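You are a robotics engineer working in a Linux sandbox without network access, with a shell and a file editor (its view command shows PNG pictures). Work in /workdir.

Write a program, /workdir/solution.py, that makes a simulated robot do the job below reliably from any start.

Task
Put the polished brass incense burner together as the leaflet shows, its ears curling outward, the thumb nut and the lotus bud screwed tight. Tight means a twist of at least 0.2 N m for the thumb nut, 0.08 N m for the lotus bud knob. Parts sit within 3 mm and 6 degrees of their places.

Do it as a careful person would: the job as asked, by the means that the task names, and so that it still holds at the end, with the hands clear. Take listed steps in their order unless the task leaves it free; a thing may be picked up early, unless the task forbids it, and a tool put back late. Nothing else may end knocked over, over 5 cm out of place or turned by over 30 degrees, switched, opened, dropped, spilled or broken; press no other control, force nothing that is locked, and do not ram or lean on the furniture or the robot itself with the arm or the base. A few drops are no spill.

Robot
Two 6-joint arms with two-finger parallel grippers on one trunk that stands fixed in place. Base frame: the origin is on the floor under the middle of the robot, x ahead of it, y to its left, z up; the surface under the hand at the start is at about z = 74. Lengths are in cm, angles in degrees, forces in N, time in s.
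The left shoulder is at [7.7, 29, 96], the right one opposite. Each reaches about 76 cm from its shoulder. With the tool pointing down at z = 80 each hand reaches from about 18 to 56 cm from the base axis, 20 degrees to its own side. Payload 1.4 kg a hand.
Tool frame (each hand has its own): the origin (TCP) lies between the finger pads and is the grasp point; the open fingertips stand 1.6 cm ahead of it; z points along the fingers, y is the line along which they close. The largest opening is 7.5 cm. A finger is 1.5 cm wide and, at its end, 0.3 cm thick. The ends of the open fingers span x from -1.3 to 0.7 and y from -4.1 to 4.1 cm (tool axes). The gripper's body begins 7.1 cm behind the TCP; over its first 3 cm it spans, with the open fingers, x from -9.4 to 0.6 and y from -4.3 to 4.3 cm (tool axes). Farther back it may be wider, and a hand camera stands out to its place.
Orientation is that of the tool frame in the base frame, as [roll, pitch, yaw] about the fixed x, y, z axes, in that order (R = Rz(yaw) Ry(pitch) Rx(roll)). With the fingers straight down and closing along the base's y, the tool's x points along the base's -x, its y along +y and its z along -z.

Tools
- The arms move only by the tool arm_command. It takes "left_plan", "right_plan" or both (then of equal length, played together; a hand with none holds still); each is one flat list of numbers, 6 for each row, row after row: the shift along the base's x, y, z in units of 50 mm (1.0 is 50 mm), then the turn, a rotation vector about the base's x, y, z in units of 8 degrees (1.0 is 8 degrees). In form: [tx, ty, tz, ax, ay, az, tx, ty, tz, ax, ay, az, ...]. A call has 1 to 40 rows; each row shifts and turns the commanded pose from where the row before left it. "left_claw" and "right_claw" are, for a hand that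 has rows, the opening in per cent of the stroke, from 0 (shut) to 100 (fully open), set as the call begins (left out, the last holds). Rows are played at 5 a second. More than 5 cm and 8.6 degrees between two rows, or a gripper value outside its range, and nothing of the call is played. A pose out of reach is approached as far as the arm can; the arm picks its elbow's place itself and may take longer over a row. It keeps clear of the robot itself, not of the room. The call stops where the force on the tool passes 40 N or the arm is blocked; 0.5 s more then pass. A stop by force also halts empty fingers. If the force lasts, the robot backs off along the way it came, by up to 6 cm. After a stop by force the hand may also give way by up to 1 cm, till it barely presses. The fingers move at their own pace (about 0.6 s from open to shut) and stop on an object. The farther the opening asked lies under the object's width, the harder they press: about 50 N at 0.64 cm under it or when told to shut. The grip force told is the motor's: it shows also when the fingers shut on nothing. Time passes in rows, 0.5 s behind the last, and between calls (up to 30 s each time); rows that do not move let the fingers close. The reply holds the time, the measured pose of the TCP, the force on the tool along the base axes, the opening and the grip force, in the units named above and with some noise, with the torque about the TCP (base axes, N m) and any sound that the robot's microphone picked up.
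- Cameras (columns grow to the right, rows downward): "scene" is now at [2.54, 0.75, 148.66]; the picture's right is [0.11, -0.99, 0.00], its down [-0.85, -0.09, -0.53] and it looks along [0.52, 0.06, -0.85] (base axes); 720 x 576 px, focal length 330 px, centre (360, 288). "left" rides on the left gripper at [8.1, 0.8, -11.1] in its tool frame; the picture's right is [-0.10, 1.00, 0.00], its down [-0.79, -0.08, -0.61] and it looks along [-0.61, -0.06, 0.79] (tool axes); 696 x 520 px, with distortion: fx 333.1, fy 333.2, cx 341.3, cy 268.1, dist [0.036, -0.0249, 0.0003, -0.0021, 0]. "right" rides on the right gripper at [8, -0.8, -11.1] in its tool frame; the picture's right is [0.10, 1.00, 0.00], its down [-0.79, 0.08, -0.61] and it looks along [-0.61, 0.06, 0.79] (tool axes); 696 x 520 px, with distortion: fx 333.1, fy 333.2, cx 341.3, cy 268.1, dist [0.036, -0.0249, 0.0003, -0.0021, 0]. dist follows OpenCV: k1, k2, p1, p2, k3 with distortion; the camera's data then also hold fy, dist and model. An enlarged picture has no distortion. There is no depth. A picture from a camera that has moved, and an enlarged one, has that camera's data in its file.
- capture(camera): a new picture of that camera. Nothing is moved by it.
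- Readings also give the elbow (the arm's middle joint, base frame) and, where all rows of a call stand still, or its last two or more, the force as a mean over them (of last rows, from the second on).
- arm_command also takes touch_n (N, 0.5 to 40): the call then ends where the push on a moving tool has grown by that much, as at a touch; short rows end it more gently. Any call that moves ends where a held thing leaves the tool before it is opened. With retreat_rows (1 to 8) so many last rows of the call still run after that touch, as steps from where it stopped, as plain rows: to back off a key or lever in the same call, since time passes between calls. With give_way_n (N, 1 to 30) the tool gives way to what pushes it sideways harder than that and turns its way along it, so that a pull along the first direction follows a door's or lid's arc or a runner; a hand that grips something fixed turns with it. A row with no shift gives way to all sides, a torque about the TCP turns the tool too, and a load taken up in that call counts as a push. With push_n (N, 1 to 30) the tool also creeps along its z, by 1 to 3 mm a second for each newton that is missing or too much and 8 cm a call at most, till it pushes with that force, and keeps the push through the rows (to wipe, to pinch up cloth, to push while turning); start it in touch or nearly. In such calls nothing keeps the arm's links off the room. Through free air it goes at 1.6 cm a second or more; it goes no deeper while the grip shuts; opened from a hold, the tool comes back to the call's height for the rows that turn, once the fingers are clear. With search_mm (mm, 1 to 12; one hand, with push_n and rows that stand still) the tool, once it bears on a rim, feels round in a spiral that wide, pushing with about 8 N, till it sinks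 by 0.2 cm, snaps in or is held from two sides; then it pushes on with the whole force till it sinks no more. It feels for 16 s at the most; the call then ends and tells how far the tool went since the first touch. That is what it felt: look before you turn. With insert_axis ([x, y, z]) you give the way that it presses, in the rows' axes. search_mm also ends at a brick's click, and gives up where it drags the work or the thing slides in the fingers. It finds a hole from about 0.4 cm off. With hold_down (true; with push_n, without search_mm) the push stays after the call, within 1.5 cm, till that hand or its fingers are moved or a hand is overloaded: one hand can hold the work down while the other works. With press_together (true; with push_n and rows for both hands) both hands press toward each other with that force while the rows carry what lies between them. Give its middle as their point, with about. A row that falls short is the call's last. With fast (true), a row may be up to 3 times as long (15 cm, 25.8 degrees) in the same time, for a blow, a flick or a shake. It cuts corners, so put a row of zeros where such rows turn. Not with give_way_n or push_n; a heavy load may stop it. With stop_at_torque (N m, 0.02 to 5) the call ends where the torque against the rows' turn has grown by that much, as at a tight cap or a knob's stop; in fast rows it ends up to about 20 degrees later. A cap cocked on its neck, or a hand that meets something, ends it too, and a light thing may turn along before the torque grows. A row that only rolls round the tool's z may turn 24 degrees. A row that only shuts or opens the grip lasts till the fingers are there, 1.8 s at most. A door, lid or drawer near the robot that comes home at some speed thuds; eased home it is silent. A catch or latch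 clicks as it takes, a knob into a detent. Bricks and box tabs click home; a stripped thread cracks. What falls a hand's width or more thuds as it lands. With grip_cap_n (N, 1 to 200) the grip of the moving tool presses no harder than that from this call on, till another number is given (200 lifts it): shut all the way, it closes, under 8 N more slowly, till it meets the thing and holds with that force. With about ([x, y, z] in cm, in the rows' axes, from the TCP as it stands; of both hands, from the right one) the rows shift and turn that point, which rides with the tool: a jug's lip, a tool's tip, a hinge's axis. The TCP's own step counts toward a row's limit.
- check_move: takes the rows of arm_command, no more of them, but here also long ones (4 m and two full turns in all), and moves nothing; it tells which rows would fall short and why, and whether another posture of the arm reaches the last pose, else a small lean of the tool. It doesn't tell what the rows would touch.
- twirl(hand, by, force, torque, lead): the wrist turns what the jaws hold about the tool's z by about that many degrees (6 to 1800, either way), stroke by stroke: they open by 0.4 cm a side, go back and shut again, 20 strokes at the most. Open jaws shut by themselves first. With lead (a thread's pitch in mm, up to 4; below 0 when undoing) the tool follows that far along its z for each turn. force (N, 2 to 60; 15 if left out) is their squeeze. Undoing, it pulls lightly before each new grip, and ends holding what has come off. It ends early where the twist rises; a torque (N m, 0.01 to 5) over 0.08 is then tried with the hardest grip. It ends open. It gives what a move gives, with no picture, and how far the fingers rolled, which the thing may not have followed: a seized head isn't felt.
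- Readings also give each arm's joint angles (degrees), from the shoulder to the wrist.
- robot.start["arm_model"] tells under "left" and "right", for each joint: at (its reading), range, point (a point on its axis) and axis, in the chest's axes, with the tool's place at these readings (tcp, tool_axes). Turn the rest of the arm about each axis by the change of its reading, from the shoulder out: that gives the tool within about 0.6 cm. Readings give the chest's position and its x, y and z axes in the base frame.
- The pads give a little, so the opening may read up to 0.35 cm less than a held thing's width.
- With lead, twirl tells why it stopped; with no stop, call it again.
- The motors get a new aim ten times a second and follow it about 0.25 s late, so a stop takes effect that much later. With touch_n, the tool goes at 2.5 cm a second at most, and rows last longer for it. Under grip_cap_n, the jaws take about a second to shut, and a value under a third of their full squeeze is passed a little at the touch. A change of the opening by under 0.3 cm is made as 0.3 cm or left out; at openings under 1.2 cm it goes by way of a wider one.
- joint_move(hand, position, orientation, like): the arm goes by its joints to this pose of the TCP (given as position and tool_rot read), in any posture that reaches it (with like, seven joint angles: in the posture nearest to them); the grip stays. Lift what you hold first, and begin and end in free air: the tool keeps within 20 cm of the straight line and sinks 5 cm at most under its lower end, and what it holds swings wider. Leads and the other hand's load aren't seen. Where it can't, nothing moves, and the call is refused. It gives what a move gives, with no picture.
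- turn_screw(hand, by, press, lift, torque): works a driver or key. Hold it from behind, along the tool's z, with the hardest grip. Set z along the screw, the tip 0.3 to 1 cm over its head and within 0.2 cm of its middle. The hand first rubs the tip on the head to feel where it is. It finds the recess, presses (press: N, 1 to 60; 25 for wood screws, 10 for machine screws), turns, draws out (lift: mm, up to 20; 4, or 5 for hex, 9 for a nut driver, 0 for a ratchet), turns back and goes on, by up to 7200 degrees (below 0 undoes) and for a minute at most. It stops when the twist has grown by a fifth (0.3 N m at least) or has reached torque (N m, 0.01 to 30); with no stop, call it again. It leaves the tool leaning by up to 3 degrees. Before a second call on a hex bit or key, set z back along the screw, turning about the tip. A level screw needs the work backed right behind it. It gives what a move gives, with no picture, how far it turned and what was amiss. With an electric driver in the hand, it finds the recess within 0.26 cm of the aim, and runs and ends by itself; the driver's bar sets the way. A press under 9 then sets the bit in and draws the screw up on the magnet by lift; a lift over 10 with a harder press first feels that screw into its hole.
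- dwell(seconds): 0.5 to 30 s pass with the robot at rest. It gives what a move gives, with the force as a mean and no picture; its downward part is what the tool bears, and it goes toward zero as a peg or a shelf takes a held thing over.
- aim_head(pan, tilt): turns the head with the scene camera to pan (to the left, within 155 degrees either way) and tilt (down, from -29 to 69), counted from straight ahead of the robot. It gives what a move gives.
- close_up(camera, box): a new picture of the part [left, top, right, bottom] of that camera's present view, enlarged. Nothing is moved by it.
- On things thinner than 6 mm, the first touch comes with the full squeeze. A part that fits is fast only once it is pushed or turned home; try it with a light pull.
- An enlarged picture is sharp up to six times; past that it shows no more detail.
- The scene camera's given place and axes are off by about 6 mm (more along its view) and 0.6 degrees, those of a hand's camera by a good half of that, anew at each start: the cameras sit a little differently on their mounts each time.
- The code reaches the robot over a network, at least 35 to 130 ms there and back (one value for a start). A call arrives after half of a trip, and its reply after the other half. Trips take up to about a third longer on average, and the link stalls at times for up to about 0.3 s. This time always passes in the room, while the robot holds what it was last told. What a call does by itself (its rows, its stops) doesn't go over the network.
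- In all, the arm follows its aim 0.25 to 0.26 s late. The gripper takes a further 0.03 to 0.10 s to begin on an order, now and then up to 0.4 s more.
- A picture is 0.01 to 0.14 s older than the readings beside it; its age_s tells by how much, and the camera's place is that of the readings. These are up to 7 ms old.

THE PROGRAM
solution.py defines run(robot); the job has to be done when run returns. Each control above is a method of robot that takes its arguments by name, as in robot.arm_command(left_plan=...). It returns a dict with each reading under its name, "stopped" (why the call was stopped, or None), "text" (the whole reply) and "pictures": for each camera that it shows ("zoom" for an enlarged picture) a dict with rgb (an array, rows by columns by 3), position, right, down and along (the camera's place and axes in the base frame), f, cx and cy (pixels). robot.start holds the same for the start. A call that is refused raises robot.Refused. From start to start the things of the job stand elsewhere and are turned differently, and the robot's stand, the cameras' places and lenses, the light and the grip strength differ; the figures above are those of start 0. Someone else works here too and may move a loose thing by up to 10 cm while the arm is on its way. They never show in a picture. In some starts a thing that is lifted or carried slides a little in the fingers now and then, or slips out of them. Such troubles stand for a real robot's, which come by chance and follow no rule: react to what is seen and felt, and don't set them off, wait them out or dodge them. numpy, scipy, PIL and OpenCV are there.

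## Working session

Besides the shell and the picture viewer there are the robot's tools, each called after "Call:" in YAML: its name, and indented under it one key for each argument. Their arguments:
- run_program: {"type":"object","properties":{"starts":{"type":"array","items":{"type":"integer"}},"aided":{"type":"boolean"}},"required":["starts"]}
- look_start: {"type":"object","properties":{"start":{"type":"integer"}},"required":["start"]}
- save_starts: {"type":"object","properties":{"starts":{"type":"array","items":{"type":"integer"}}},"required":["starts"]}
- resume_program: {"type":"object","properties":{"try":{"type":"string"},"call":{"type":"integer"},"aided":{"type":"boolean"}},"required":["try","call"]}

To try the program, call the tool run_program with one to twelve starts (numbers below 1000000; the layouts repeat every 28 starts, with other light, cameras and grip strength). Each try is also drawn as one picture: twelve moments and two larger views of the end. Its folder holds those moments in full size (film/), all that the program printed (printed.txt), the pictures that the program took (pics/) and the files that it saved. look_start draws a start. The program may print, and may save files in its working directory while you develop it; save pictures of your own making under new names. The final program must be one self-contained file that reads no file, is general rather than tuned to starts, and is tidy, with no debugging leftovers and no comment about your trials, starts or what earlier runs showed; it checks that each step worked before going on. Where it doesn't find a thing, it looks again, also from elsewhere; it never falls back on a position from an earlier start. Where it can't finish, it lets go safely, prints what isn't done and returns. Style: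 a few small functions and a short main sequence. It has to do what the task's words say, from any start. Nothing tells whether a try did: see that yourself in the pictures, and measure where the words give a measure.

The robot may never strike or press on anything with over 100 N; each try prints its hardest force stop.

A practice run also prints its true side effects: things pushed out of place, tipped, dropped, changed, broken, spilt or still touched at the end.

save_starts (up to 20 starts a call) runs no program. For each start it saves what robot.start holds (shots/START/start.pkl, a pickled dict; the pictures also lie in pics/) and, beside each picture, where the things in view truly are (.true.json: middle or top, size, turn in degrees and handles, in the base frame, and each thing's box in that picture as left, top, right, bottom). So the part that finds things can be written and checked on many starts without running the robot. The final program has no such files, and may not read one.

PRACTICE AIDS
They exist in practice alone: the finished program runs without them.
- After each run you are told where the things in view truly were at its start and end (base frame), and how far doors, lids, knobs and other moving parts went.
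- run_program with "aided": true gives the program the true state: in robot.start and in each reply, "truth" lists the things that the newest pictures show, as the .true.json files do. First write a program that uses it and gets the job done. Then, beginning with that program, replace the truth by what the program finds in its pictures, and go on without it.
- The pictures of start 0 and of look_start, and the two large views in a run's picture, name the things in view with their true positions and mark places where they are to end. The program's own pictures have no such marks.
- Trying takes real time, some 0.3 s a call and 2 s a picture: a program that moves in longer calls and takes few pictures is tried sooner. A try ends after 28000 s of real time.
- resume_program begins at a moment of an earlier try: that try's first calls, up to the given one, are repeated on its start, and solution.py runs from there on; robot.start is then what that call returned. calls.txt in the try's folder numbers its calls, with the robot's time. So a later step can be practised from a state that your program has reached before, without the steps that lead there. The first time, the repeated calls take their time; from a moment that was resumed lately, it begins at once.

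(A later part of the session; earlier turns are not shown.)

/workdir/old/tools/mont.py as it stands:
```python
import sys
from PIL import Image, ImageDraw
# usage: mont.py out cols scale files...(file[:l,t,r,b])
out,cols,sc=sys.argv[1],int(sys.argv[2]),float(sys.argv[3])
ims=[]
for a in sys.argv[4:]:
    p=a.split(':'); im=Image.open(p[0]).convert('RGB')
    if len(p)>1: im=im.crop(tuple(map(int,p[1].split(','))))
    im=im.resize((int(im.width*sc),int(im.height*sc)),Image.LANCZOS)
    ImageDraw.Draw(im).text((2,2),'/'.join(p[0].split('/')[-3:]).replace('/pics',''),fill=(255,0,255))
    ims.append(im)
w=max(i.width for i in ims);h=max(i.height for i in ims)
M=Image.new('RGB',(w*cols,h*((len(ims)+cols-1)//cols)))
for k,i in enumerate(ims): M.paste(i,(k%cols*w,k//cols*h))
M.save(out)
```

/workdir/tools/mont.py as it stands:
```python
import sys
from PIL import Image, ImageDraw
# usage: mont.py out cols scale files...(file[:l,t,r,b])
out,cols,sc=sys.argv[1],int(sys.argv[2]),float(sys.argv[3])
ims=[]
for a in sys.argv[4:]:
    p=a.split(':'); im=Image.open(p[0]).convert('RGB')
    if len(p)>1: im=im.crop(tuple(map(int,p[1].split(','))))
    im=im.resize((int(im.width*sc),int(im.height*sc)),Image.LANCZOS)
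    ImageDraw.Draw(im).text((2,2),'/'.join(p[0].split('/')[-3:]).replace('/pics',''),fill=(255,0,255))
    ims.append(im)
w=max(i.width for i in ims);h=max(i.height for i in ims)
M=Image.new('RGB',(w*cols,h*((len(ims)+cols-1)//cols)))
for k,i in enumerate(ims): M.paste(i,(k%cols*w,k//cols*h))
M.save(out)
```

```bash
cd /workdir && cat src/e_plan.py; cat src/x_dbg.py; cat tools/lg.sh tools/summ.sh
```

```text
# Planning grasps

STROKE = 190  # degrees that a part is screwed at one grip
PITCH, THREAD = 0.1, 0.7  # of both threads: a turn, and how high a part sits on its stud before it takes
ASIDE = 6  # how far to one side a hand looks from, if it would see only the edge of a thing
MEETINGS = [(x, y, TABLE) for x in (32, 37, 42, 47) for y in (-5, 0, 5, 10, 15)]  # where a part may pass from hand to hand
Plan = namedtuple("Plan", "merit effort regrips hand start take grasp use goal")


def aimed(place, yaw, lean=0):
    """The tool pointing down at a place, leaning forward along the yaw."""
    return pose(place, turn(Z, yaw) @ turn(Y, -lean) @ DOWN)


def opening(part, use=SEAT):
    """How wide the fingers come down round the part."""
    return part.width + {SEAT: 2.2, OFFER: 0.5, CARRY: 1.6}[use]


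def outward(hand, poses, grasps):
    """How far the wrist is to its own side of the part, at each pose (rows) and by each grasp (columns)."""
    return np.sign(hand.base[1]) * poses[:, 1, :3] @ (grasps[:, :3, :3] @ hand.hub + grasps[:, :3, 3]).T


def handiness(hand, part, poses, grasps, back, up, slack=0, tree=None):
    """How easily the hand holds the part at each pose (rows) by each grasp (columns), and draws back or goes up from there
    by so much. 1 is ample, below 0 it can't. The fingers may reach below the part by the slack. With a tree of obstacles,
    their rough distance from the gripper counts too."""
    foot = (poses[:, 2, :3] @ part.mesh.cloud.T + poses[:, 2, 3:]).min(1) - slack
    if part.flat:
        foot = np.minimum(foot - 0.3, TABLE + 2)
    corners = np.concatenate(fingers(opening(part))).reshape(-1, 3) * [1.08, 1, 1]  # with room for the heels to dip
    lowest = np.array([(poses[:, 2, :3] @ apply(grasp, corners).T).min(1) + poses[:, 2, 3] for grasp in grasps])
    merit = np.where(poses[:, 2, :3] @ grasps[:, :3, 2].T > 0, -1, np.minimum(1.2, 4 * (lowest - foot).T))
    for away in (lambda T: T, lambda T: backed(T, back), lambda T: raised(T, up))[:2 + (up > 0)]:
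        for i, j in np.array_split(np.argwhere(merit > 0).T, 1 + merit.size // 300000, axis=1):
            tools = away(poses[i] @ grasps[j])
            merit[i, j] = np.minimum(merit[i, j], hand.ease(tools))
            for *centre, radius in BULK * (tree is not None):
                merit[i, j] = np.minimum(merit[i, j], tree.query(tools[:, :3] @ [*centre, 1], distance_upper_bound=9)[0] - radius)
    return merit


def seat_handiness(hand, part, seats):
    """The same at the seats. There the wrist keeps to its own side, away from the other hand, and a part that is
    screwed is held from straight above, at the start of a stroke."""
    merit = np.minimum(handiness(hand, part, seats, part.grasps, 3, part.entry + 2), (outward(hand, seats, part.grasps) + 8) / 3)
    merit[:, part.uses != SEAT] = -1
    if part.twist:
        roll = hand.joints(seats[:, None] @ part.grasps)[..., 5]
        merit[(part.grasps[:, 2, 2] > -0.999) | (np.abs(np.degrees(roll) + STROKE / 2) > 8)] = -1
    return merit


def roomiest(hand, tree, points, tools, merit, effort, ample):
    """Of the tool poses, the best in merit less effort, once the clearance there and on the way in counts too.
    Gives (merit, effort, index)."""
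    best = (-1, 9, 0)
    for i in np.argsort(effort - merit):
        if merit[i] > max(0, best[0] - best[1] + effort[i]):
            room = min(hand.clearance(tree, points, backed(tools[i], back)) - margin for back, margin in ((0, 0.3), (5.5, 1.2)))
            best = max(best, (min(merit[i], room / ample), effort[i], i), key=lambda b: b[0] - b[1])
    return best


def best_grasp(hand, part, tree, goals, worth, regrips):
    """The hand's best plan to take the part to one of the goals, given their worth for each grasp."""
    starts = np.array(spun(part.T, part.symmetry))
    skew = norm(part.takes[:, :3, 1] - part.grasps[:, :3, 1], axis=1)
    plain = np.where((part.uses == SEAT) | (part.mesh is part.shape), 1.2 / (1 + 4 * skew), -1)
    first = np.minimum(handiness(hand, part, starts, part.takes, 5.5, 0), plain)
    wide, narrow = {use: hand.cloud(opening(part, use)) for use in set(part.uses)}, hand.cloud(part.width + 0.8)
    points, ample = (wide[SEAT], 2.3) if regrips else (narrow[narrow[:, 2] < -0.5], 0.6)
    best, bound = Plan(-1, 0, regrips, hand, *[None] * 5), np.minimum(first.max(0), worth.max(0))
    leaning = 0.2 * (np.where(part.uses == SEAT, part.grasps[:, 2, 2], part.takes[:, :3, 2] @ part.T[2, :3]) + 1)
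    way = 0.008 * (regrips > 0) * norm(goals[:, :3, 3] - part.middle(), axis=1)
    for j in np.argsort(leaning - bound)[:300]:
        if bound[j] > max(0, best.merit - best.effort + leaning[j]):
            picks, ends = starts @ part.takes[j], goals @ part.grasps[j]
            a = roomiest(hand, tree, wide[part.uses[j]], picks, first[:, j], hand.effort(picks), 1.0)
            b = roomiest(hand, tree, points, ends, worth[:, j], way + 0.05 * np.abs(hand.joints(ends)[:, 4:]).sum(1), ample)
            if part.uses[j] == OFFER and not regrips:
                b = worth[:, j].max(), 0.3, 0
            plan = Plan(min(a[0], b[0]), a[1] + b[1] + leaning[j], regrips, hand, starts[a[2]], part.takes[j], part.grasps[j],
                        part.uses[j], goals[b[2]])
            if plan.merit > 0 and (best.grasp is None or plan.merit - plan.effort > best.merit - best.effort):
                best = plan
    return best


def edge_on(plan, part):
    """Whether the fingers close on the faces of a flat part, of which their camera then sees only the edge."""
    return part.flat and abs(plan.take[1, 1]) > 0.8


def vantage(plan, part, tree):
    """The tool's pose for the look before the take."""
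    hand, T = plan.hand, backed(plan.start @ plan.take, 5.5)
    poses = [T @ pose(side * ASIDE * edge_on(plan, part) * Y) for side in (-1, 1)]
    return max(poses, key=lambda T: min(hand.ease(T), hand.clearance(tree, hand.cloud(hand.gap), T) / 2))


def settled(part, T):
    """The pose that the part comes to rest in when it is let go on the table at T."""
    rests = [R for mesh, rotation, _ in part.rests if mesh is part.shape for R in resting(mesh, rotation, range(0, 360, 5))]
    rest = min(rests, key=lambda R: norm((R - T)[:3, :3]) + 0.7 * apply(R, part.shape.cloud)[:, 2].max())
    return pose([*apply(T, part.shape.middle)[:2], TABLE]) @ rest


def spread(poses, part, tree, spots):
    """The poses, which are given round the origin, moved to each spot of the table that has room for the part."""
    moved = [pose(spot) @ np.array(poses) for spot in spots if tree.query(spot)[0] > 5 + part.shape.size / 2]
    return np.reshape(moved, (-1, *np.shape(poses)[1:]))


def lay_downs(part, rotations, tree, spots):
    """Poses on bare table in which the part can be set down, turned in one of those ways, and the poses it then rests in."""
    poses = [T for rotation in rotations for T in resting(part.shape, rotation, range(0, 360, 20))]
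    pairs = np.reshape([(T, raised(settled(part, T), -TABLE)) for T in poses], (-1, 2, 4, 4))
    return spread(pairs, part, tree, spots).swapaxes(0, 1)


def nearest_lay_down(hand, tree, spots):
    """The nearest pose on bare table in which the hand can set down what it holds, if need be just as it holds it."""
    part = hand.held
    for rotations, slack in product((part.lays, [(hand.pose() @ inv(hand.grasp))[:3, :3]]), (0, 1)):
        places = raised(lay_downs(part, rotations, tree, spots)[0], slack)
        merit, tools = handiness(hand, part, places, hand.grasp[None], 5.5, 0, slack)[:, 0], places @ hand.grasp
        merit, _, best = roomiest(hand, tree, hand.cloud(opening(part)), tools, merit, hand.effort(tools), 2.3)
        if merit > 0.2:
            return raised(places[best], -slack)
    raise Trouble(f"there is no room to set the {part.name} down")


def taking_worth(giver, hand, seats):
    """What each grasp (columns) is worth to the hand for each seat (rows), while the giver holds the part.
    The hand has to keep clear of the giver, and its camera has to see the part's face."""
    part = giver.held
    gripper = cKDTree(apply(giver.grasp, Mesh(*fingers(giver.gap), *PALM.stacks).cloud))
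    worth, points = seat_handiness(hand, part, seats), hand.cloud(opening(part))
    for j in np.flatnonzero(part.uses == SEAT):
        worth[:, j] = np.minimum(worth[:, j], gripper.query(apply(part.takes[j], points))[0].min() - 1.5)
    return np.minimum(worth, 0.2 + np.abs((backed(part.takes, 5.5) @ hand.mount)[:, 1, 3]) / 7)


def facing_worth(hand, poses, takes):
    """Above 0 where the hand comes from its own side to take the part, so that the two arms stay apart."""
    return outward(hand, poses, takes) / 6


def meeting(giver, hand, tree, seats):
    """The giver's pose in which the hand best takes the part from it for one of the seats.
    If there is none, grasps like the giver's are no longer offered."""
    part, side, worth = giver.held, np.sign(giver.base[1]), taking_worth(giver, hand, seats).max(0)
    tools = spread([T for height, yaw, lean in product((13, 19), (45, 70, 95, 120), (25, 45, 65, 85))
                    for T in spun(aimed(height * Z, -side * yaw, lean), range(0, 360, 20))], part, tree, MEETINGS)
    holds, poses = np.argsort(-worth)[:30], tools @ inv(giver.grasp)
    takes = part.takes[holds]
    taking = np.minimum(handiness(hand, part, poses, takes, 5.5, 0, tree=tree), facing_worth(hand, poses, takes))
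    merit = np.min([np.minimum(taking, worth[holds]).max(1), giver.ease(tools), giver.ease(backed(tools, 5.5))], axis=0)
    effort = giver.effort(tools) / 3 + np.abs(tools[:, 1:3, 3] - [0, TABLE]).sum(1) / 100
    merit, _, best = roomiest(giver, tree, giver.cloud(giver.gap), tools, merit, effort, 2.3)
    dbg('meeting', round(float(merit), 2), np.round(np.max(worth), 2), merit > 0 and (tools[best][:3, 3], np.degrees(giver.joints(tools[best])).round()))  # dbg
    if merit < 0.2:
        part.uses[norm(part.grasps - giver.grasp, axis=(1, 2)) < 0.5] = CARRY
        raise Trouble(f"there is no room to hand the {part.name} over as it is held")
    return tools[best]


def evened(part):
    """The part's pose, made level if it is a flat thing that seems to lie nearly so: a small tilt hardly shows."""
    normal = part.T[:3, 1] * np.sign(part.T[2, 1])
    lies = part.flat and normal[2] > 0.975 and part.middle()[2] < TABLE + 3
    return about(part.middle(), Rot.from_rotvec(np.cross(normal, Z) * lies).as_matrix()) @ part.T


def settable(part, poses):
    """Whether the part can go to its seat from each of the poses: a slot's direction shows only from above."""
    return (poses[..., 2, 2] > 0.8) | (part.symmetry is not BOTH)


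def best_plan(part, hands, free, tree, seats, spots, most):
    """The next grasp for one of the free hands. It takes the part to a seat or to the other hand or, where that is too awkward,
    to a place on the table from which it gets there with the fewest new grips; with no more than most, if it can."""
    worth = {hand: seat_handiness(hand, part, seats) for hand in hands}
    worth = {hand: np.where(part.uses == OFFER, min(0.7, worth[other].max()), worth[hand]) for hand, other in (hands, hands[::-1])}
    plans = [best_grasp(hand, part, tree, seats, worth[hand] * settable(part, part.T), 0) for hand in free]
    places, rests = lay_downs(part, part.lays, tree, spots)
    if max(plan.merit for plan in plans) < 0.45 and len(places):
        holds = {hand: handiness(hand, part, places, part.grasps, 5.5, 0, 0.5 * part.flat) for hand in hands}
        takes = {hand: handiness(hand, part, rests, part.takes, 5.5, 0, tree=tree) for hand in hands}
        for regrips in (1, 2, 3):
            value = np.max([np.minimum(takes[hand], worth[hand].max(0)).max(1) for hand in hands], axis=0)
            value *= settable(part, rests) | (regrips > 1)
            worth = {hand: np.minimum(holds[hand], value[:, None]) for hand in hands}
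            plans += [best_grasp(hand, part, tree, places, worth[hand], regrips) for hand in free]
            if max(plan.merit for plan in plans) > 0.6:
                break
    dbg('plans', [round(float(p.merit), 2) for p in plans], level=2)  # dbg
    return max(plans, key=lambda p: (p.grasp is not None, min(p.merit, 0.7) - (p.regrips + (p.regrips > most)) / 4 - 0.3 * p.effort))


import time as _time, pickle as _pickle
np.set_printoptions(suppress=True, linewidth=220, precision=2)
_N = [0]; _LOG = open('log.txt', 'w'); _T0 = _time.time(); _CALLS = [0]
def dd(A, B):
    d = difference(A, B); return np.r_[d[:3], np.degrees(d[3:])]
def dbg(*a, level=1):
    print(f'[{_CALLS[0]} {_time.time()-_T0:.0f}s]', *a, file=_LOG, flush=True) if level == 1 else print('      .', *a, file=_LOG, flush=True)
def dbg_reply(hand):
    r = hand.reply
    odd = [k for k in r if 'reach' in k or not k.startswith(('left', 'right', 'chest', 'head')) and k not in ('stops so far', 'stopped', 'text', 'time_s', 'truth', 'pictures')]
    if odd or r['stopped']: dbg('REPLY', r['stopped'], [(k, r[k]) for k in odd])
def dbg_view(tag, views, bodies, others=()):
    ims = []
    for view in views:
        im = view.rgb.astype(np.uint8); o = [*bodies, *others] + ([view.fingers] if hasattr(view, 'fingers') else [])
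        for b in bodies:
            P, D = visible(view, b, o, 400)
            if len(P) < 1: continue
            for p, _, oo, ss in zip(*nearest_edges(view, b, P, D, 2.5)):
                cv2.circle(im, tuple(np.round(p * 16).astype(int).tolist()), 14, (0, 255, 255) if abs(oo) < 1.5 and ss > .3 else (255, 0, 255), -1, cv2.LINE_AA, 4)
        ims.append(im[::-1, ::-1] if hasattr(view, 'fingers') else im)
    _N[0] += 1; name = f"d{_N[0]:03d}_{tag.replace(' ', '_')}"
    h = min(len(i) for i in ims); cv2.imwrite(name + '.jpg', np.hstack([i[:h] for i in ims])[..., ::-1], [1, 88])
    _pickle.dump(dict(call=_CALLS[0], views=[(v.T, v.read, v.f, v.centre, v.call, (v.fingers.T, v.gap) if hasattr(v, 'fingers') else None) for v in views], bodies=[(getattr(b, 'name', None) or _NAMES.get(len(b.mesh.faces), ''), b.T) for b in bodies]), open(name + '.pkl', 'wb'))
class _Counted:
    def __init__(s, r): s._r = r
    def __getattr__(s, k):
        f = getattr(s._r, k)
        if k in ('start', 'Refused'): return f
        def g(**a):
            _CALLS[0] += 1; return f(**a)
        return g
_vi = View.__init__
def _view_init(s, p): _vi(s, p); s.call = _CALLS[0]
View.__init__ = _view_init
def checkpoint(job, name):
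    st = dict(call=_CALLS[0], built=[p.name for p in job.built], parts=[(p.T, [r[0] for r in p.rests].index(p.mesh) if p.mesh is not p.shape else -1) for p in job.parts], holders=[b.T for b in job.holders], spots=job.spots,
              hands=[{k: (v.name if isinstance(v, Part) else v) for k, v in h.__dict__.items() if k not in ('robot', 'reply', 'lens')} for h in job.hands],
              lens=[{k: (v if k != 'rgb' else v.shape) for k, v in h.lens.items()} for h in job.hands])
    _pickle.dump(st, open(f'ck_{name}.pkl', 'wb')); dbg('CHECKPOINT', name, 'call', _CALLS[0])
def restore(robot, st):
    job = Job.__new__(Job); job.robot, job.parts = robot, burner(); by = {p.name: p for p in job.parts}; job.plinth = job.parts[0]; job.placed = None; job.troubled, job.radius = False, 3.5; _CALLS[0] = st['call']
    for p, (T, h) in zip(job.parts, st['parts']):
        p.T = T; p.mesh = p.shape if h < 0 else p.rests[h][0]
    job.built = [by[n] for n in st['built']]; job.holders = [Body(Mesh(HOLDER), T) for T in st['holders']]; job.spots = st['spots']; job.hands = []
    for d, lens in zip(st['hands'], st['lens']):
        h = Hand.__new__(Hand); h.__dict__.update(d); h.robot = robot; h.lens = {**lens, 'rgb': np.zeros(lens['rgb'])}; h.held = by.get(h.held); job.hands.append(h)
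    return job
_NAMES = {len(p.shape.faces): p.name for p in burner()}
def dbg_truth(job, part):
    if 'truth' not in job.robot.start: return ''
    t = job.robot.capture(camera='right')['truth']; f = lambda n: min([x for x in t if n in x['name']], key=lambda x: norm(x['centre'] - part.middle()), default=None)
    return [x and (x['centre'], x['tilt'], x['yaw']) for x in (f(part.name.split()[-1]), f(part.base.name))]
# lg.sh RUN FROMCALL TOCALL [WIDTH] : a filtered piece of a log, 60 lines at most
grep -v -E "^ +\. |REPLY None \[\('stops so far', [0-9]+\)\]" /workdir/runs/$1/log.txt | awk -v a=$2 -v b=$3 '{n=substr($1,2)+0} n>=a && n<=b' | sed -E 's/ [0-9]+s\]/]/; s/ +/ /g; s/; the commanded pose.*//' | cut -c1-${4:-170} | head -60
# summ.sh RUN : short digest of each start's log
for d in /workdir/runs/$1_start*; do echo "== $d $(tail -1 $d/printed.txt)"; grep -E 'CHECKPOINT|TROUBLE' $d/log.txt | sed -E 's/^\[([0-9]+) [0-9]+s\] CHECKPOINT ([a-z_]+).*/\2@\1/; s/^\[([0-9]+) [0-9]+s\] TROUBLE (.{0,60}).*/<<\1 \2>>/' | tr '\n' ' '; echo; done
```

```bash
cd /workdir && cat src/b_vis.py; sh tools/lg.sh 049_start60 360 520 190
```

```text
# Shapes and pictures

def lathe(profile, n=48):
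    a = np.arange(n) * 2 * np.pi / n
    return np.array([np.c_[r * np.cos(a), r * np.sin(a), np.full(n, z)] for r, z in profile])


def capped(rings):
    rings = np.array(rings, float)
    return np.array([rings[0] * 0 + rings[0].mean(0), *rings, rings[-1] * 0 + rings[-1].mean(0)])


def box(x, y, z0, z1, at=0.0):
    return capped([[(at + i * x / 2, j * y / 2, z) for i, j in ((1, 1), (-1, 1), (-1, -1), (1, -1))] for z in (z0, z1)])


class Mesh:
    """A shape made of stacks of rings, with its edges and a cloud of points on its surface."""

    def __init__(self, *stacks):
        self.stacks, faces, edges = stacks, [], []
        for P in stacks:
            Q = np.roll(P, -1, 1)
            N = unit(np.cross(Q[1:] - P[:-1], P[1:] - Q[:-1]))
            faces += [np.stack(t, 2).reshape(-1, 3, 3) for t in ((P[:-1], Q[:-1], Q[1:]), (P[:-1], Q[1:], P[1:]))]
            edges += [np.stack(e, 2).reshape(-1, 4, 3) for e in
                      ((P[1:-1], Q[1:-1], N[:-1], N[1:]), (P[:-1], P[1:], np.roll(N, 1, 1), N))]
        self.faces, self.edges = np.concatenate(faces), np.concatenate(edges)
        self.sharp = (self.edges[:, 2] * self.edges[:, 3]).sum(1) < 0.8
        points = np.linspace(self.edges[:, 0], self.edges[:, 1], 12).reshape(-1, 3)
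        self.cloud = points[np.unique(np.round(points / 0.8), axis=0, return_index=True)[1]]
        self.middle, extent = (points.min(0) + points.max(0)) / 2, np.ptp(points, axis=0)
        self.size, self.breadth = extent.max(), max(extent[:2].min(), 2.5)


class Body:
    def __init__(self, mesh, T=None):
        self.mesh, self.T, self.mover = mesh, T, self

    def cloud(self):
        return apply(self.T, self.mesh.cloud)

    def middle(self):
        return apply(self.T, self.mesh.middle)


class Rider:
    """A shape that rides with the camera of a view: the fingers, or what they hold."""

    def __init__(self, view, mesh, T):
        self.mover, self.mesh, self.offset = view, mesh, inv(view.T) @ T

    @property
    def T(self):
        return self.mover.T @ self.offset


class View:
    """A picture without distortion and the pose T of its camera."""

    def __init__(self, picture):
        U, _, V = np.linalg.svd(np.array([picture[k] for k in ("right", "down", "along")], float).T)
        self.read = self.T = pose(picture["position"], U @ V)
        self.f, self.centre = picture["f"], np.array([picture["cx"], picture["cy"]]) - 0.5
        self.rgb = np.asarray(picture["rgb"]).astype(np.float32)
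        self.size = np.array(self.rgb.shape[1::-1])
        r, g, b = cv2.split(cv2.GaussianBlur(self.rgb, (0, 0), 1.0) + 14)
        self.features = np.dstack([np.sqrt(r + g + b) / 12, 1.3 * (g - b) / (g + b), 1.3 * (r - g) / (r + g)])
        self.maps = {}

    def pixels(self, points):
        return self.centre + self.f * ((points - self.T[:3, 3]) @ self.T[:3, :2]) / self.depth(points)[..., None]

    def depth(self, points):
        return np.maximum((points - self.T[:3, 3]) @ self.T[:3, 2], 0.5)

    def at_height(self, pixels, z):
        rays = (pixels - self.centre) / self.f @ self.T[:3, :2].T + self.T[:3, 2]
        return self.T[:3, 3] + rays * (z - self.T[2, 3]) / np.minimum(rays[..., 2:], -0.01)

    def normals(self, points, directions):
        d = unit(self.pixels(points + 0.01 * directions) - self.pixels(points))
        return np.c_[-d[:, 1], d[:, 0]]

    def unhidden(self, points, faces):
        """Which points lie in the picture and behind none of the triangles."""
        uv, t, z = self.pixels(points), self.pixels(faces), self.depth(faces)
        seen = ((uv > 4) & (uv < self.size - 5)).all(1)
        e1, e2 = t[:, 1] - t[:, 0], t[:, 2] - t[:, 0]
        area = e1[:, 0] * e2[:, 1] - e1[:, 1] * e2[:, 0]
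        front = (area < -1e-3) & (z.min(1) > 1)
        t, z, e1, e2, area = t[front], z[front], e1[front], e2[front], area[front]
        low, high, u, v = t.min(1), t.max(1), uv[:, :1], uv[:, 1:]
        i, j = np.nonzero((u >= low[:, 0]) & (u <= high[:, 0]) & (v >= low[:, 1]) & (v <= high[:, 1]))
        d = uv[i] - t[j, 0]
        a = (d[:, 0] * e2[j, 1] - d[:, 1] * e2[j, 0]) / area[j]
        b = (e1[j, 0] * d[:, 1] - e1[j, 1] * d[:, 0]) / area[j]
        nearness = (1 - a - b) / z[j, 0] + a / z[j, 1] + b / z[j, 2]
        seen[i[(a > -1e-3) & (b > -1e-3) & (a + b < 1.001) & (nearness * (self.depth(points)[i] - 0.15) > 1)]] = False
        return seen

    def edge_maps(self, shrink):
        """Edge strength in eight directions, in the picture shrunk by that factor."""
        if shrink not in self.maps:
            small = cv2.resize(self.features, None, fx=1 / shrink, fy=1 / shrink, interpolation=cv2.INTER_AREA)
            gy, gx = np.gradient(small, axis=(0, 1))
            s = [norm(gx * np.cos(a) + gy * np.sin(a), axis=2) for a in np.arange(8) * np.pi / 8]
            s = np.array([cv2.GaussianBlur((e / (e + 0.05)).astype(np.float32), (0, 0), 0.7) for e in s])
            self.maps[shrink] = np.pad(s - 0.7 * np.roll(s, 4, 0), ((0, 0), (64, 64), (64, 64)))
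        return self.maps[shrink]


def visible(view, body, others, count=600):
    """Points along those edges of the body that the view should show, and their directions, in the body's frame."""
    a, b, n1, n2 = body.mesh.edges.transpose(1, 0, 2)
    ray = apply(inv(body.T), view.T[:3, 3]) - a
    front1, front2 = (ray * n1).sum(1) > 0, (ray * n2).sum(1) > 0
    drawn = (front1 != front2) | (body.mesh.sharp & front1)
    a, b = a[drawn], b[drawn]
    length = norm(view.pixels(apply(body.T, a)) - view.pixels(apply(body.T, b)), axis=1)
    total = np.cumsum(length)
    at = np.arange(1, total[-1], max(3.0, total[-1] / count))
    i = np.searchsorted(total, at)
    points = b[i] + (a - b)[i] * ((total[i] - at) / length[i])[:, None]
    faces = np.concatenate([apply(o.T, o.mesh.faces) for o in {body, *others}])
    seen = view.unhidden(apply(body.T, points), faces)
    return points[seen], unit(b - a)[i][seen]


def nearest_edges(view, body, points, directions, reach):
    """For each point: its pixel, its normal, and the offset and strength of the likeliest edge within reach pixels."""
    world = apply(body.T, points)
    uv, n = view.pixels(world), view.normals(world, directions @ body.T[:3, :3].T)
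    t = np.arange(-int(reach) - 3, int(reach) + 4)
    line, along = uv[:, None] + t[:, None] * n[:, None], 1.5 * n[:, None, ::-1] * [1, -1]
    f = sum(cv2.remap(view.features, np.float32(line + k * along), None, cv2.INTER_LINEAR, borderMode=cv2.BORDER_REPLICATE)
            for k in (-1, 0, 1)) / 3
    s = norm(f[:, 2:] - f[:, :-2], axis=2)
    s, t = s / (s + 0.08), t[2:-2]
    a, b, c = s[:, :-2], s[:, 1:-1], s[:, 2:]
    merit = b * ((b >= a) & (b > c)) * np.exp(-(t / reach) ** 2)
    i, k = np.arange(len(s)), merit.argmax(1)
    a, b, c = a[i, k], b[i, k], c[i, k]
    offset = t[k] + np.clip(0.5 * (c - a) / (2 * b - a - c + 1e-9), -0.5, 0.5)
    return uv, n, offset, np.where(merit[i, k] > 0, np.clip((b - 0.15) / 0.45, 0, 1), 0)


def doubt(across, up, tilt, yaw):
    return np.r_[across, across, up, np.radians([tilt, tilt, yaw])]


class Match:
    """From how many edge points the pictures (rows) show of the bodies (columns), and how many they should."""

    def __init__(self, shown, expected):
        self.share, self.support = shown.sum() / (expected.sum() + 3), (shown - 0.4 * expected).sum()
        self.of_views, self.of_bodies = (shown.sum(axis) / (expected.sum(axis) + 3) for axis in (1, 0))


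def fit(views, bodies, loose, others=(), reaches=(16, 8, 4, 2.5)):
    """Moves the loose bodies and views, given as {thing: doubt}, till the bodies' edges match the pictures."""
    index = {thing: slice(6 * i, 6 * i + 6) for i, thing in enumerate(loose)}
    first = [thing.T for thing in loose]
    prior = np.concatenate(list(loose.values())) ** -2.0
    for reach in reaches:
        pairs = [(i, j, view, body, *visible(view, body, [*bodies, *others])) for i, view in enumerate(views)
                 for j, body in enumerate(bodies) if {view, body.mover} & index.keys() and body.mover is not view]
        for _ in range(4):
            H, g = np.diag(prior), prior * np.concatenate([difference(thing.T, T) for thing, T in zip(loose, first)])
            counts = np.zeros((2, len(views), len(bodies)))
            for i, j, view, body, points, directions in (pair for pair in pairs if len(pair[-1]) > 3):
                uv, n, offset, strength = nearest_edges(view, body, points, directions, reach)
                world = apply(body.T, points)
                G = np.c_[view.f * n, -((uv - view.centre) * n).sum(1)] @ view.T[:3, :3].T / view.depth(world)[:, None]
                J = np.zeros((len(world), len(g)))
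                for thing, sign in ((body.mover, 1), (view, -1)):
                    if thing in index:
                        J[:, index[thing]] = sign * np.c_[G, np.cross(world - thing.T[:3, 3], G)]
                weight = strength / (reach ** 2 + (2.5 * offset) ** 2)
                H, g = H + J.T @ (J * weight[:, None]), g + J.T @ (weight * offset)
                counts[:, i, j] = strength[np.abs(offset) < 1.5].sum(), len(points)
            step = np.linalg.solve(H, g)
            for thing in loose:
                thing.T = nudged(thing.T, step[index[thing]])
    return Match(*counts)


def best_fit(views, bodies, thing, guesses, leeway, others, reaches):
    """Fits one of the views or bodies where it is, then from one guess after the other till one matches clearly. Keeps the best."""
    first, tries = thing.T, []
    for thing.T in chain([first, first], guesses):
        tries.append((fit(views, bodies, {thing: leeway}, others, reaches if tries else reaches[-2:]), thing.T))
        if tries[-1][0].share > 0.7:
            break
    match, thing.T = max(tries, key=lambda t: t[0].support + 25 * (t is tries[0]))
    dbg('   guesses', np.round([t[0].share for t in tries], 2), np.round([t[0].support for t in tries]), level=2)  # dbg
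    return match


def outline(view, bodies, others):
    """Points along the bodies' edges that the view should show, and their directions."""
    edges = [(body.T, *visible(view, body, [*bodies, *others], 200)) for body in bodies]
    return np.concatenate([np.stack([apply(T, points), directions @ T[:3, :3].T]) for T, points, directions in edges], axis=1)


def best_shift(view, body, edges, radius):
    """How well edges near the body match at best when they are shifted across the view by up to radius cm, and that shift."""
    scale = view.f / view.depth(body.middle())
    shrink = max(1, round(scale * radius / 40 + 0.5), round(scale * body.mesh.size / 130))
    if edges.shape[1] < 10:
        return 0.0, np.zeros(3)
    n, pixels = view.normals(*edges), np.clip(view.pixels(edges[0]), 0, view.size - shrink - 1)
    bins = np.round(np.arctan2(n[:, 1], n[:, 0]) * 8 / np.pi).astype(int) % 8
    maps, r = view.edge_maps(shrink), int(scale * radius / shrink) + 1
    corners = ((pixels + 0.5) / shrink).astype(int) + 64 - r
    score = sum(maps[b, v:v + 2 * r + 1, u:u + 2 * r + 1] for b, (u, v) in zip(bins, corners)) / (len(bins) + 10)
    v, u = np.unravel_index(score.argmax(), score.shape)
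    return float(score.max()), view.T[:3, :2] @ [u - r, v - r] * shrink / scale


def likeliest(view, body, poses, others, radius):
    """The poses, each shifted to where the body's edges match best, the likeliest first."""
    bodies = [Body(body.mesh, T) for T in poses]
    matches = [(*best_shift(view, body, outline(view, [body], others), radius), body.T) for body in bodies]
    return [pose(shift) @ T for _, shift, T in sorted(matches, key=lambda match: -match[0])]
[365] REPLY stopped in row 4 (right hand): the torque grew by the amount asked
[365] stroke 0.01 21 [0.4, 2.7, 1.9] [0.09, -0.14, -0.12] 2.63 
[372] REPLY stopped in row 4 (right hand): the torque grew by the amount asked
[372] stroke 0.01 14 [0.0, 0.5, 0.7] [0.05, -0.2, 0.0] 2.6 
[378] observe [0.78 0.76] [0.84 0.74] jump [-0.11 0.13 -0.03 0.11 -0.1 0.23] slid 
[378] confirm [-0.02 -0.04 0.03 -1.31 0.12 0.52] 
[378] CHECKPOINT thumb_nut call 378
[378] plan first ear 0.52 left 0 use 0 [-21 69 41 25 36 -40] [ -73 -9 138 8 -35 -100] [23. -2. 83.] [0. 0. 1.]
[382] look first ear 0.79 jump [ 0.81 0.74 0.05 -0.06 0.32 -2.84] part [58.36 -4.09 77.9 ] [-0. 0.04 1. ] -0.007 
[382] plan first ear 0.32 left 0 use 0 [-22 66 47 20 34 -42] [ -78 -10 138 12 -40 -107] [23. -2. 83.] [0. 0. 1.]
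[384] look first ear 0.8 jump [-0.01 -0.03 -0.03 0.36 0.22 0.17] part [58.36 -4.09 77.9 ] [-0. 0.04 1. ] -0.007 
[388] grip first ear 2.21 53.5 [-0.6 -0.05 -0.35 -0.79 0.72 -0.87]
[389] lift 2.21 [-0.12 -0.18 0. -0.4 -0.11 -0.29]
[390] REPLY stopped in row 6 (left hand): the held thing left the tool
[390] AGAIN the left arm was stopped in row 6 (left hand): the held thing left the tool
[390] TROUBLE the left arm was stopped in row 6 (left hand): the held thing left the tool
[401] burner [-0.02 -0.25 -0.13 -0.48 0.28 -2.08]
[401] survey 57 [('first ', [55.0, -7.0, 76.0, -0.3]), ('second', [58.0, -13.0, 78.0, 1.0]), ('lid', [45.0, -6.0, 77.0, 1.0]), ('lotus ', [38.0, -28.0, 76.0, -0.41])]
[401] plan first ear 0.39 left 1 use 2 [-42 66 44 29 1 29] [-21 40 99 4 9 -31] [42. 10. 76.] [ 0.9 -0.1 -0.3]
[404] look first ear 0.92 jump [-0.49 -0.1 -0.87 -4.85 -2.25 -1.25] part [55.4 -6.65 76.42] [-0. -0.95 -0.31] -0.05 
[404] plan first ear 0.39 left 1 use 2 [-44 67 40 33 -5 42] [-21 40 91 18 7 -30] [42. 10. 76.] [ 0.9 -0.1 -0.3]
[411] grip first ear 0.52 54.0 [ 0.12 0.02 -0.69 0.03 -0.1 0.02]
[412] lift 0.52 [-0.04 -0.47 -0.44 0.23 0.01 0.12]
[414] sink 2.24 [ 0.14 0.03 2.02 -0.05 -0.39 -0.19] 0.52
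[415] sink 0.82 [ 0.09 -0.07 0.84 -0.25 -0.32 -0.29] 0.52
[416] sink -0.36 [ 0.05 -0.01 -0.48 -0.19 -0.11 -0.26] 0.52
[417] sink -1.68 [ 0.39 -0.19 -1.51 -0.53 -0.79 -0.23] 0.52
[418] sink -2.71 [ 0.94 -0.49 -1.72 -1.77 -2.37 -0.11] 0.52
[422] look first ear 0.87 jump [-0.8 -0.3 0.85 -0.88 -2.3 -1.54] part [46.93 9.5 74.28] [ 0.74 -0.67 0.1 ] 0.995 
[422] plan first ear 0.7 left 1 use 2 [-31 40 94 12 -9 -6] [-43 29 115 2 3 8] [34. 8. 74.] [ 0.3 -0.9 0. ]
[425] look first ear 0.84 jump [-0.07 -0.28 0.84 2.69 1.46 0.56] part [47.56 9.93 74.28] [ 0.77 -0.64 0. ] 1.0 
[425] plan first ear 0.7 left 1 use 2 [-30 40 98 5 -6 -6] [-41 30 118 -4 5 9] [34. 8. 74.] [ 0.3 -0.9 0. ]
[427] look first ear 0.87 jump [-0. -0.15 0.1 0.63 0.04 -0.11] part [47.56 9.92 74.28] [ 0.77 -0.64 0. ] 1.0 
[432] grip first ear 1.48 54.2 [ 0.19 -0.14 -0.1 -0.26 -0.53 0.17]
[433] lift 1.48 [ 0.2 0.04 -0.16 0.01 0.03 0.32]
[435] sink 1.79 [-0.16 0.19 1.79 0.05 0.2 0.15] 1.46
[436] sink 0.59 [ 0.02 -0.13 0.76 -0.37 -0.23 0.12] 1.46
[437] sink -0.44 [ 0.26 -0.08 0.03 -0.53 -0.85 0.14] 1.46
[438] sink -1.17 [ 0.93 -0.77 -0.16 -2.06 -2.3 0.26] 1.46
[442] look first ear 0.87 jump [ 0.29 -0.19 0.01 0.23 0.54 -1.65] part [36.94 4.24 74.27] [ 0.34 -0.94 -0. ] 1.0 
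[442] plan first ear 0.7 right 0 use 1 [ 54 60 52 70 -2 -53] [ 81 81 142 -128 54 -176] [24. -2. 83.] [0. 0. 1.]
[446] look first ear 0.9 jump [ 0.53 -0.18 0.07 -0.86 2.7 -4.87] part [36.77 4.5 74.31] [ 0.34 -0.94 0. ] 1.0 
[446] plan first ear 0.7 right 0 use 1 [ 55 57 58 65 0 -56] [ 80 88 140 -137 47 -179] [24. -2. 83.] [0. 0. 1.]
[448] look first ear 0.87 jump [-0.04 -0.15 0.12 0.86 0.64 0.29] part [36.76 4.5 74.32] [ 0.34 -0.94 0. ] 1.0 
[452] grip first ear 0.81 54.1 [ 0.08 0.13 0.05 0.57 -0.45 -0.01]
[453] lift 0.81 [ 0.19 0.05 -0.33 0.12 0.11 0.19]
[453] meeting 0.51 1.1 (array([37., 5., 93.]), array([ 34., 37., 59., 82., -24., 93.]))
[454] plan first ear 0.61 left 0 use 0 [-64 -8 129 6 -53 -9] [-80 -5 137 3 -21 76] [24. -2. 83.] [0. 0. 1.]
[457] look first ear 0.89 jump [ 0.83 0.1 1.04 0.59 5.05 -1.52] part [34.45 6.7 93.41] [-0.46 0.78 0.43] 0.903 
[457] plan first ear 0.61 left 0 use 0 [-68 -5 134 -6 -60 -7] [-84 -1 141 -7 -28 75] [24. -2. 83.] [0. 0. 1.]
[459] look first ear 0.81 jump [ 0. 0.11 0.05 0.44 1.05 -2.13] part [34.55 6.75 93.46] [-0.43 0.79 0.43] 0.901 
[461] grip first ear 2.21 54.0 [-0.05 0.13 -0.02 0.53 0.04 0.26]
[470] observe [0.83 0.82] [0.94 0.78] jump [-0.79 0.21 -0.55 0.83 0.41 0.82] slid [-0.27 -0.01 -0.17 1.15 0.22 -0.85]
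[473] observe [0.77 0.81] [0.92 0.7 ] jump [-0.05 0.02 0.01 -0.01 -0.22 -0.37] slid [ 0.04 0.01 -0.05 -0.1 -0.48 0.52]
[473] miss [-0.11 -0.01 -0.16] [0.21 0.54 0.96]
[475] sink 1.37 [-0.06 -0.17 1.45 -0.2 0.2 -0.03] 2.21
[476] sink 0.85 [-0.12 -0.06 0.86 -0.2 0.2 -0.03] 2.21
[477] sink 0.26 [-0.14 -0.23 0.5 -0.5 0.11 -0.35] 2.21
[478] sink -0.1 [-0.19 -0.12 0.03 -0.33 0.22 -0.14] 2.21
[480] observe [0.76 0.78] [0.89 0.67] jump [ 0.14 0.02 -0.05 -0.16 0.07 0.03] slid [-0.01 -0.04 0.02 0.38 0.33 -0.26]
```

```bash
cd /workdir && sh tools/lg.sh 049_start60 480 700 190; ls runs/049_start60 | grep -E '^d0(4[5-9]|5[0-9]|6[0-9])' | grep jpg | tr '\n' ' '
```

```text
[480] observe [0.76 0.78] [0.89 0.67] jump [ 0.14 0.02 -0.05 -0.16 0.07 0.03] slid [-0.01 -0.04 0.02 0.38 0.33 -0.26]
[480] seated [-0.08 -0.11 -0.06 -0.19 0.49 0.33] 
[485] observe [0.67 0.68] [0.19 0.72] jump [ 0.08 0.05 -0.03 -0.14 0.12 -1.12] slid 
[485] TROUBLE the first ear is not seen where it should be
[496] burner [ 0.02 0.3 0.08 1.64 -0.07 0.82]
[496] survey 57 [('first ', [23.0, -1.0, 87.0, 1.0]), ('second', [58.0, -13.0, 78.0, 1.0]), ('lid', [45.0, -6.0, 77.0, 1.0]), ('lotus ', [38.0, -28.0, 76.0, -0.41])]
[503] observe [0.76 0.79] [0.17 0.8 ] jump [-0.11 -0.34 0.28 1.71 0.12 0.43] slid 
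[503] TROUBLE the first ear is not seen where it should be
[513] burner [-0.02 -0.01 0. 0. -0. -0.14]
[513] survey 57 [('first ', [23.0, -1.0, 87.0, 1.0]), ('second', [58.0, -13.0, 78.0, 1.0]), ('lid', [45.0, -6.0, 77.0, 1.0]), ('lotus ', [38.0, -28.0, 76.0, -0.41])]
[519] observe [0.72 0.75] [0.19 0.74] jump [-0.06 -0.34 0.27 1.62 0.01 -0.04] slid 
[519] TROUBLE the first ear is not seen where it should be
[529] burner [ 0. 0.01 0. -0. -0. -0.1 ]
[529] survey 57 [('first ', [23.0, -1.0, 87.0, 1.0]), ('second', [58.0, -13.0, 78.0, 1.0]), ('lid', [45.0, -6.0, 77.0, 1.0]), ('lotus ', [38.0, -28.0, 76.0, -0.41])]
[535] observe [0.72 0.74] [0.19 0.74] jump [ 0.03 -0.32 0.27 1.59 0.1 -0.2 ] slid 
[535] TROUBLE the first ear is not seen where it should be
[546] burner [ 0. 0.01 0. 0. -0. 0.29]
[546] survey 57 [('first ', [23.0, -1.0, 87.0, 1.0]), ('second', [58.0, -13.0, 78.0, 1.0]), ('lid', [45.0, -6.0, 77.0, 1.0]), ('lotus ', [38.0, -28.0, 76.0, -0.42])]
[553] observe [0.76 0.79] [0.21 0.78] jump [ 0.01 -0.28 0.28 1.68 0.11 0.1 ] slid 
[553] TROUBLE the first ear is not seen where it should be
[563] burner [-0.01 -0.01 0. 0. 0. -0.28]
[563] survey 57 [('first ', [23.0, -1.0, 87.0, 1.0]), ('second', [58.0, -13.0, 78.0, 1.0]), ('lid', [45.0, -6.0, 77.0, 1.0]), ('lotus ', [38.0, -28.0, 76.0, -0.41])]
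[569] observe [0.7 0.74] [0.16 0.76] jump [-0.06 -0.35 0.25 1.6 0.08 -0.24] slid 
[569] TROUBLE the first ear is not seen where it should be
[579] burner [ 0. -0.01 0. -0. 0. -0.03]
[579] survey 57 [('first ', [23.0, -1.0, 87.0, 1.0]), ('second', [58.0, -13.0, 78.0, 1.0]), ('lid', [45.0, -6.0, 77.0, 1.0]), ('lotus ', [38.0, -28.0, 76.0, -0.42])]
[585] observe [0.71 0.76] [0.16 0.74] jump [-0.05 -0.35 0.25 1.6 0.04 -0.29] slid 
[585] TROUBLE the first ear is not seen where it should be
[596] burner [ 0.01 0.01 0. -0. 0. 0.33]
[596] survey 57 [('first ', [23.0, -1.0, 87.0, 1.0]), ('second', [58.0, -13.0, 78.0, 1.0]), ('lid', [45.0, -6.0, 77.0, 1.0]), ('lotus ', [38.0, -28.0, 76.0, -0.42])]
[603] observe [0.74 0.78] [0.17 0.78] jump [-0.04 -0.3 0.2 1.67 0.12 0.17] slid 
[603] TROUBLE the first ear is not seen where it should be
[613] burner [-0.02 -0. 0. 0. 0. -0.14]
[613] survey 57 [('first ', [23.0, -1.0, 87.0, 1.0]), ('second', [58.0, -13.0, 78.0, 1.0]), ('lid', [45.0, -6.0, 77.0, 1.0]), ('lotus ', [38.0, -28.0, 76.0, -0.41])]
[619] observe [0.72 0.74] [0.18 0.74] jump [-0.03 -0.34 0.27 1.65 0.02 0.04] slid 
[619] TROUBLE the first ear is not seen where it should be
[629] burner [ 0. -0. 0. 0. 0. -0.05]
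[629] survey 57 [('first ', [23.0, -1.0, 87.0, 1.0]), ('second', [58.0, -13.0, 78.0, 1.0]), ('lid', [45.0, -6.0, 77.0, 1.0]), ('lotus ', [38.0, -28.0, 76.0, -0.42])]
[635] observe [0.7 0.76] [0.15 0.74] jump [-0.02 -0.31 0.22 1.65 0.1 0.02] slid 
[635] TROUBLE the first ear is not seen where it should be
[646] burner [0.02 0.01 0. 0. 0. 0.19]
[646] survey 57 [('first ', [23.0, -1.0, 87.0, 1.0]), ('second', [58.0, -13.0, 78.0, 1.0]), ('lid', [45.0, -6.0, 77.0, 1.0]), ('lotus ', [38.0, -28.0, 76.0, -0.41])]
[653] observe [0.77 0.8 ] [0.2 0.8] jump [-0.07 -0.35 0.29 1.67 0.03 0.02] slid 
[653] TROUBLE the first ear is not seen where it should be
d045_survey.jpg d046_look_first_ear.jpg d047_look_first_ear.jpg d048_look_first_ear.jpg d049_look_first_ear.jpg d050_look_first_ear.jpg d051_look_first_ear.jpg d052_look_first_ear.jpg d053_look_first_ear.jpg d054_look_first_ear.jpg d055_observe_first_ear.jpg d056_observe_first_ear.jpg d057_observe_first_ear.jpg d058_observe_first_ear.jpg d059_survey.jpg d060_observe_first_ear.jpg d061_survey.jpg d062_observe_first_ear.jpg d063_survey.jpg d064_observe_first_ear.jpg d065_survey.jpg d066_observe_first_ear.jpg d067_survey.jpg d068_observe_first_ear.jpg d069_survey.jpg 
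```

```bash
cd /workdir && R=runs/049_start60 && python3 tools/mont.py v/m.jpg 1 0.8 $R/d057_observe_first_ear.jpg $R/d058_observe_first_ear.jpg && sed -n '478,486p' $R/calls.txt | cut -c1-260; grep -n -i -E "thud|sound|heard" $R/printed.txt $R/log.txt $R/calls.txt | head; ls $R | grep -v '^d[0-9]'
```

```text
478 1532.8 s arm_command
479 1532.9 s close_up
480 1533.1 s close_up
481 1537.5 s arm_command
482 1539.3 s arm_command
483 1543.3 s arm_command
484 1543.4 s close_up
485 1543.6 s close_up
486 1547.9 s arm_command
calls.txt
ck_bowl.pkl
ck_plinth.pkl
ck_stem.pkl
ck_survey.pkl
ck_thumb_nut.pkl
film
film.png
log.txt
pics
printed.txt
solution.py
```

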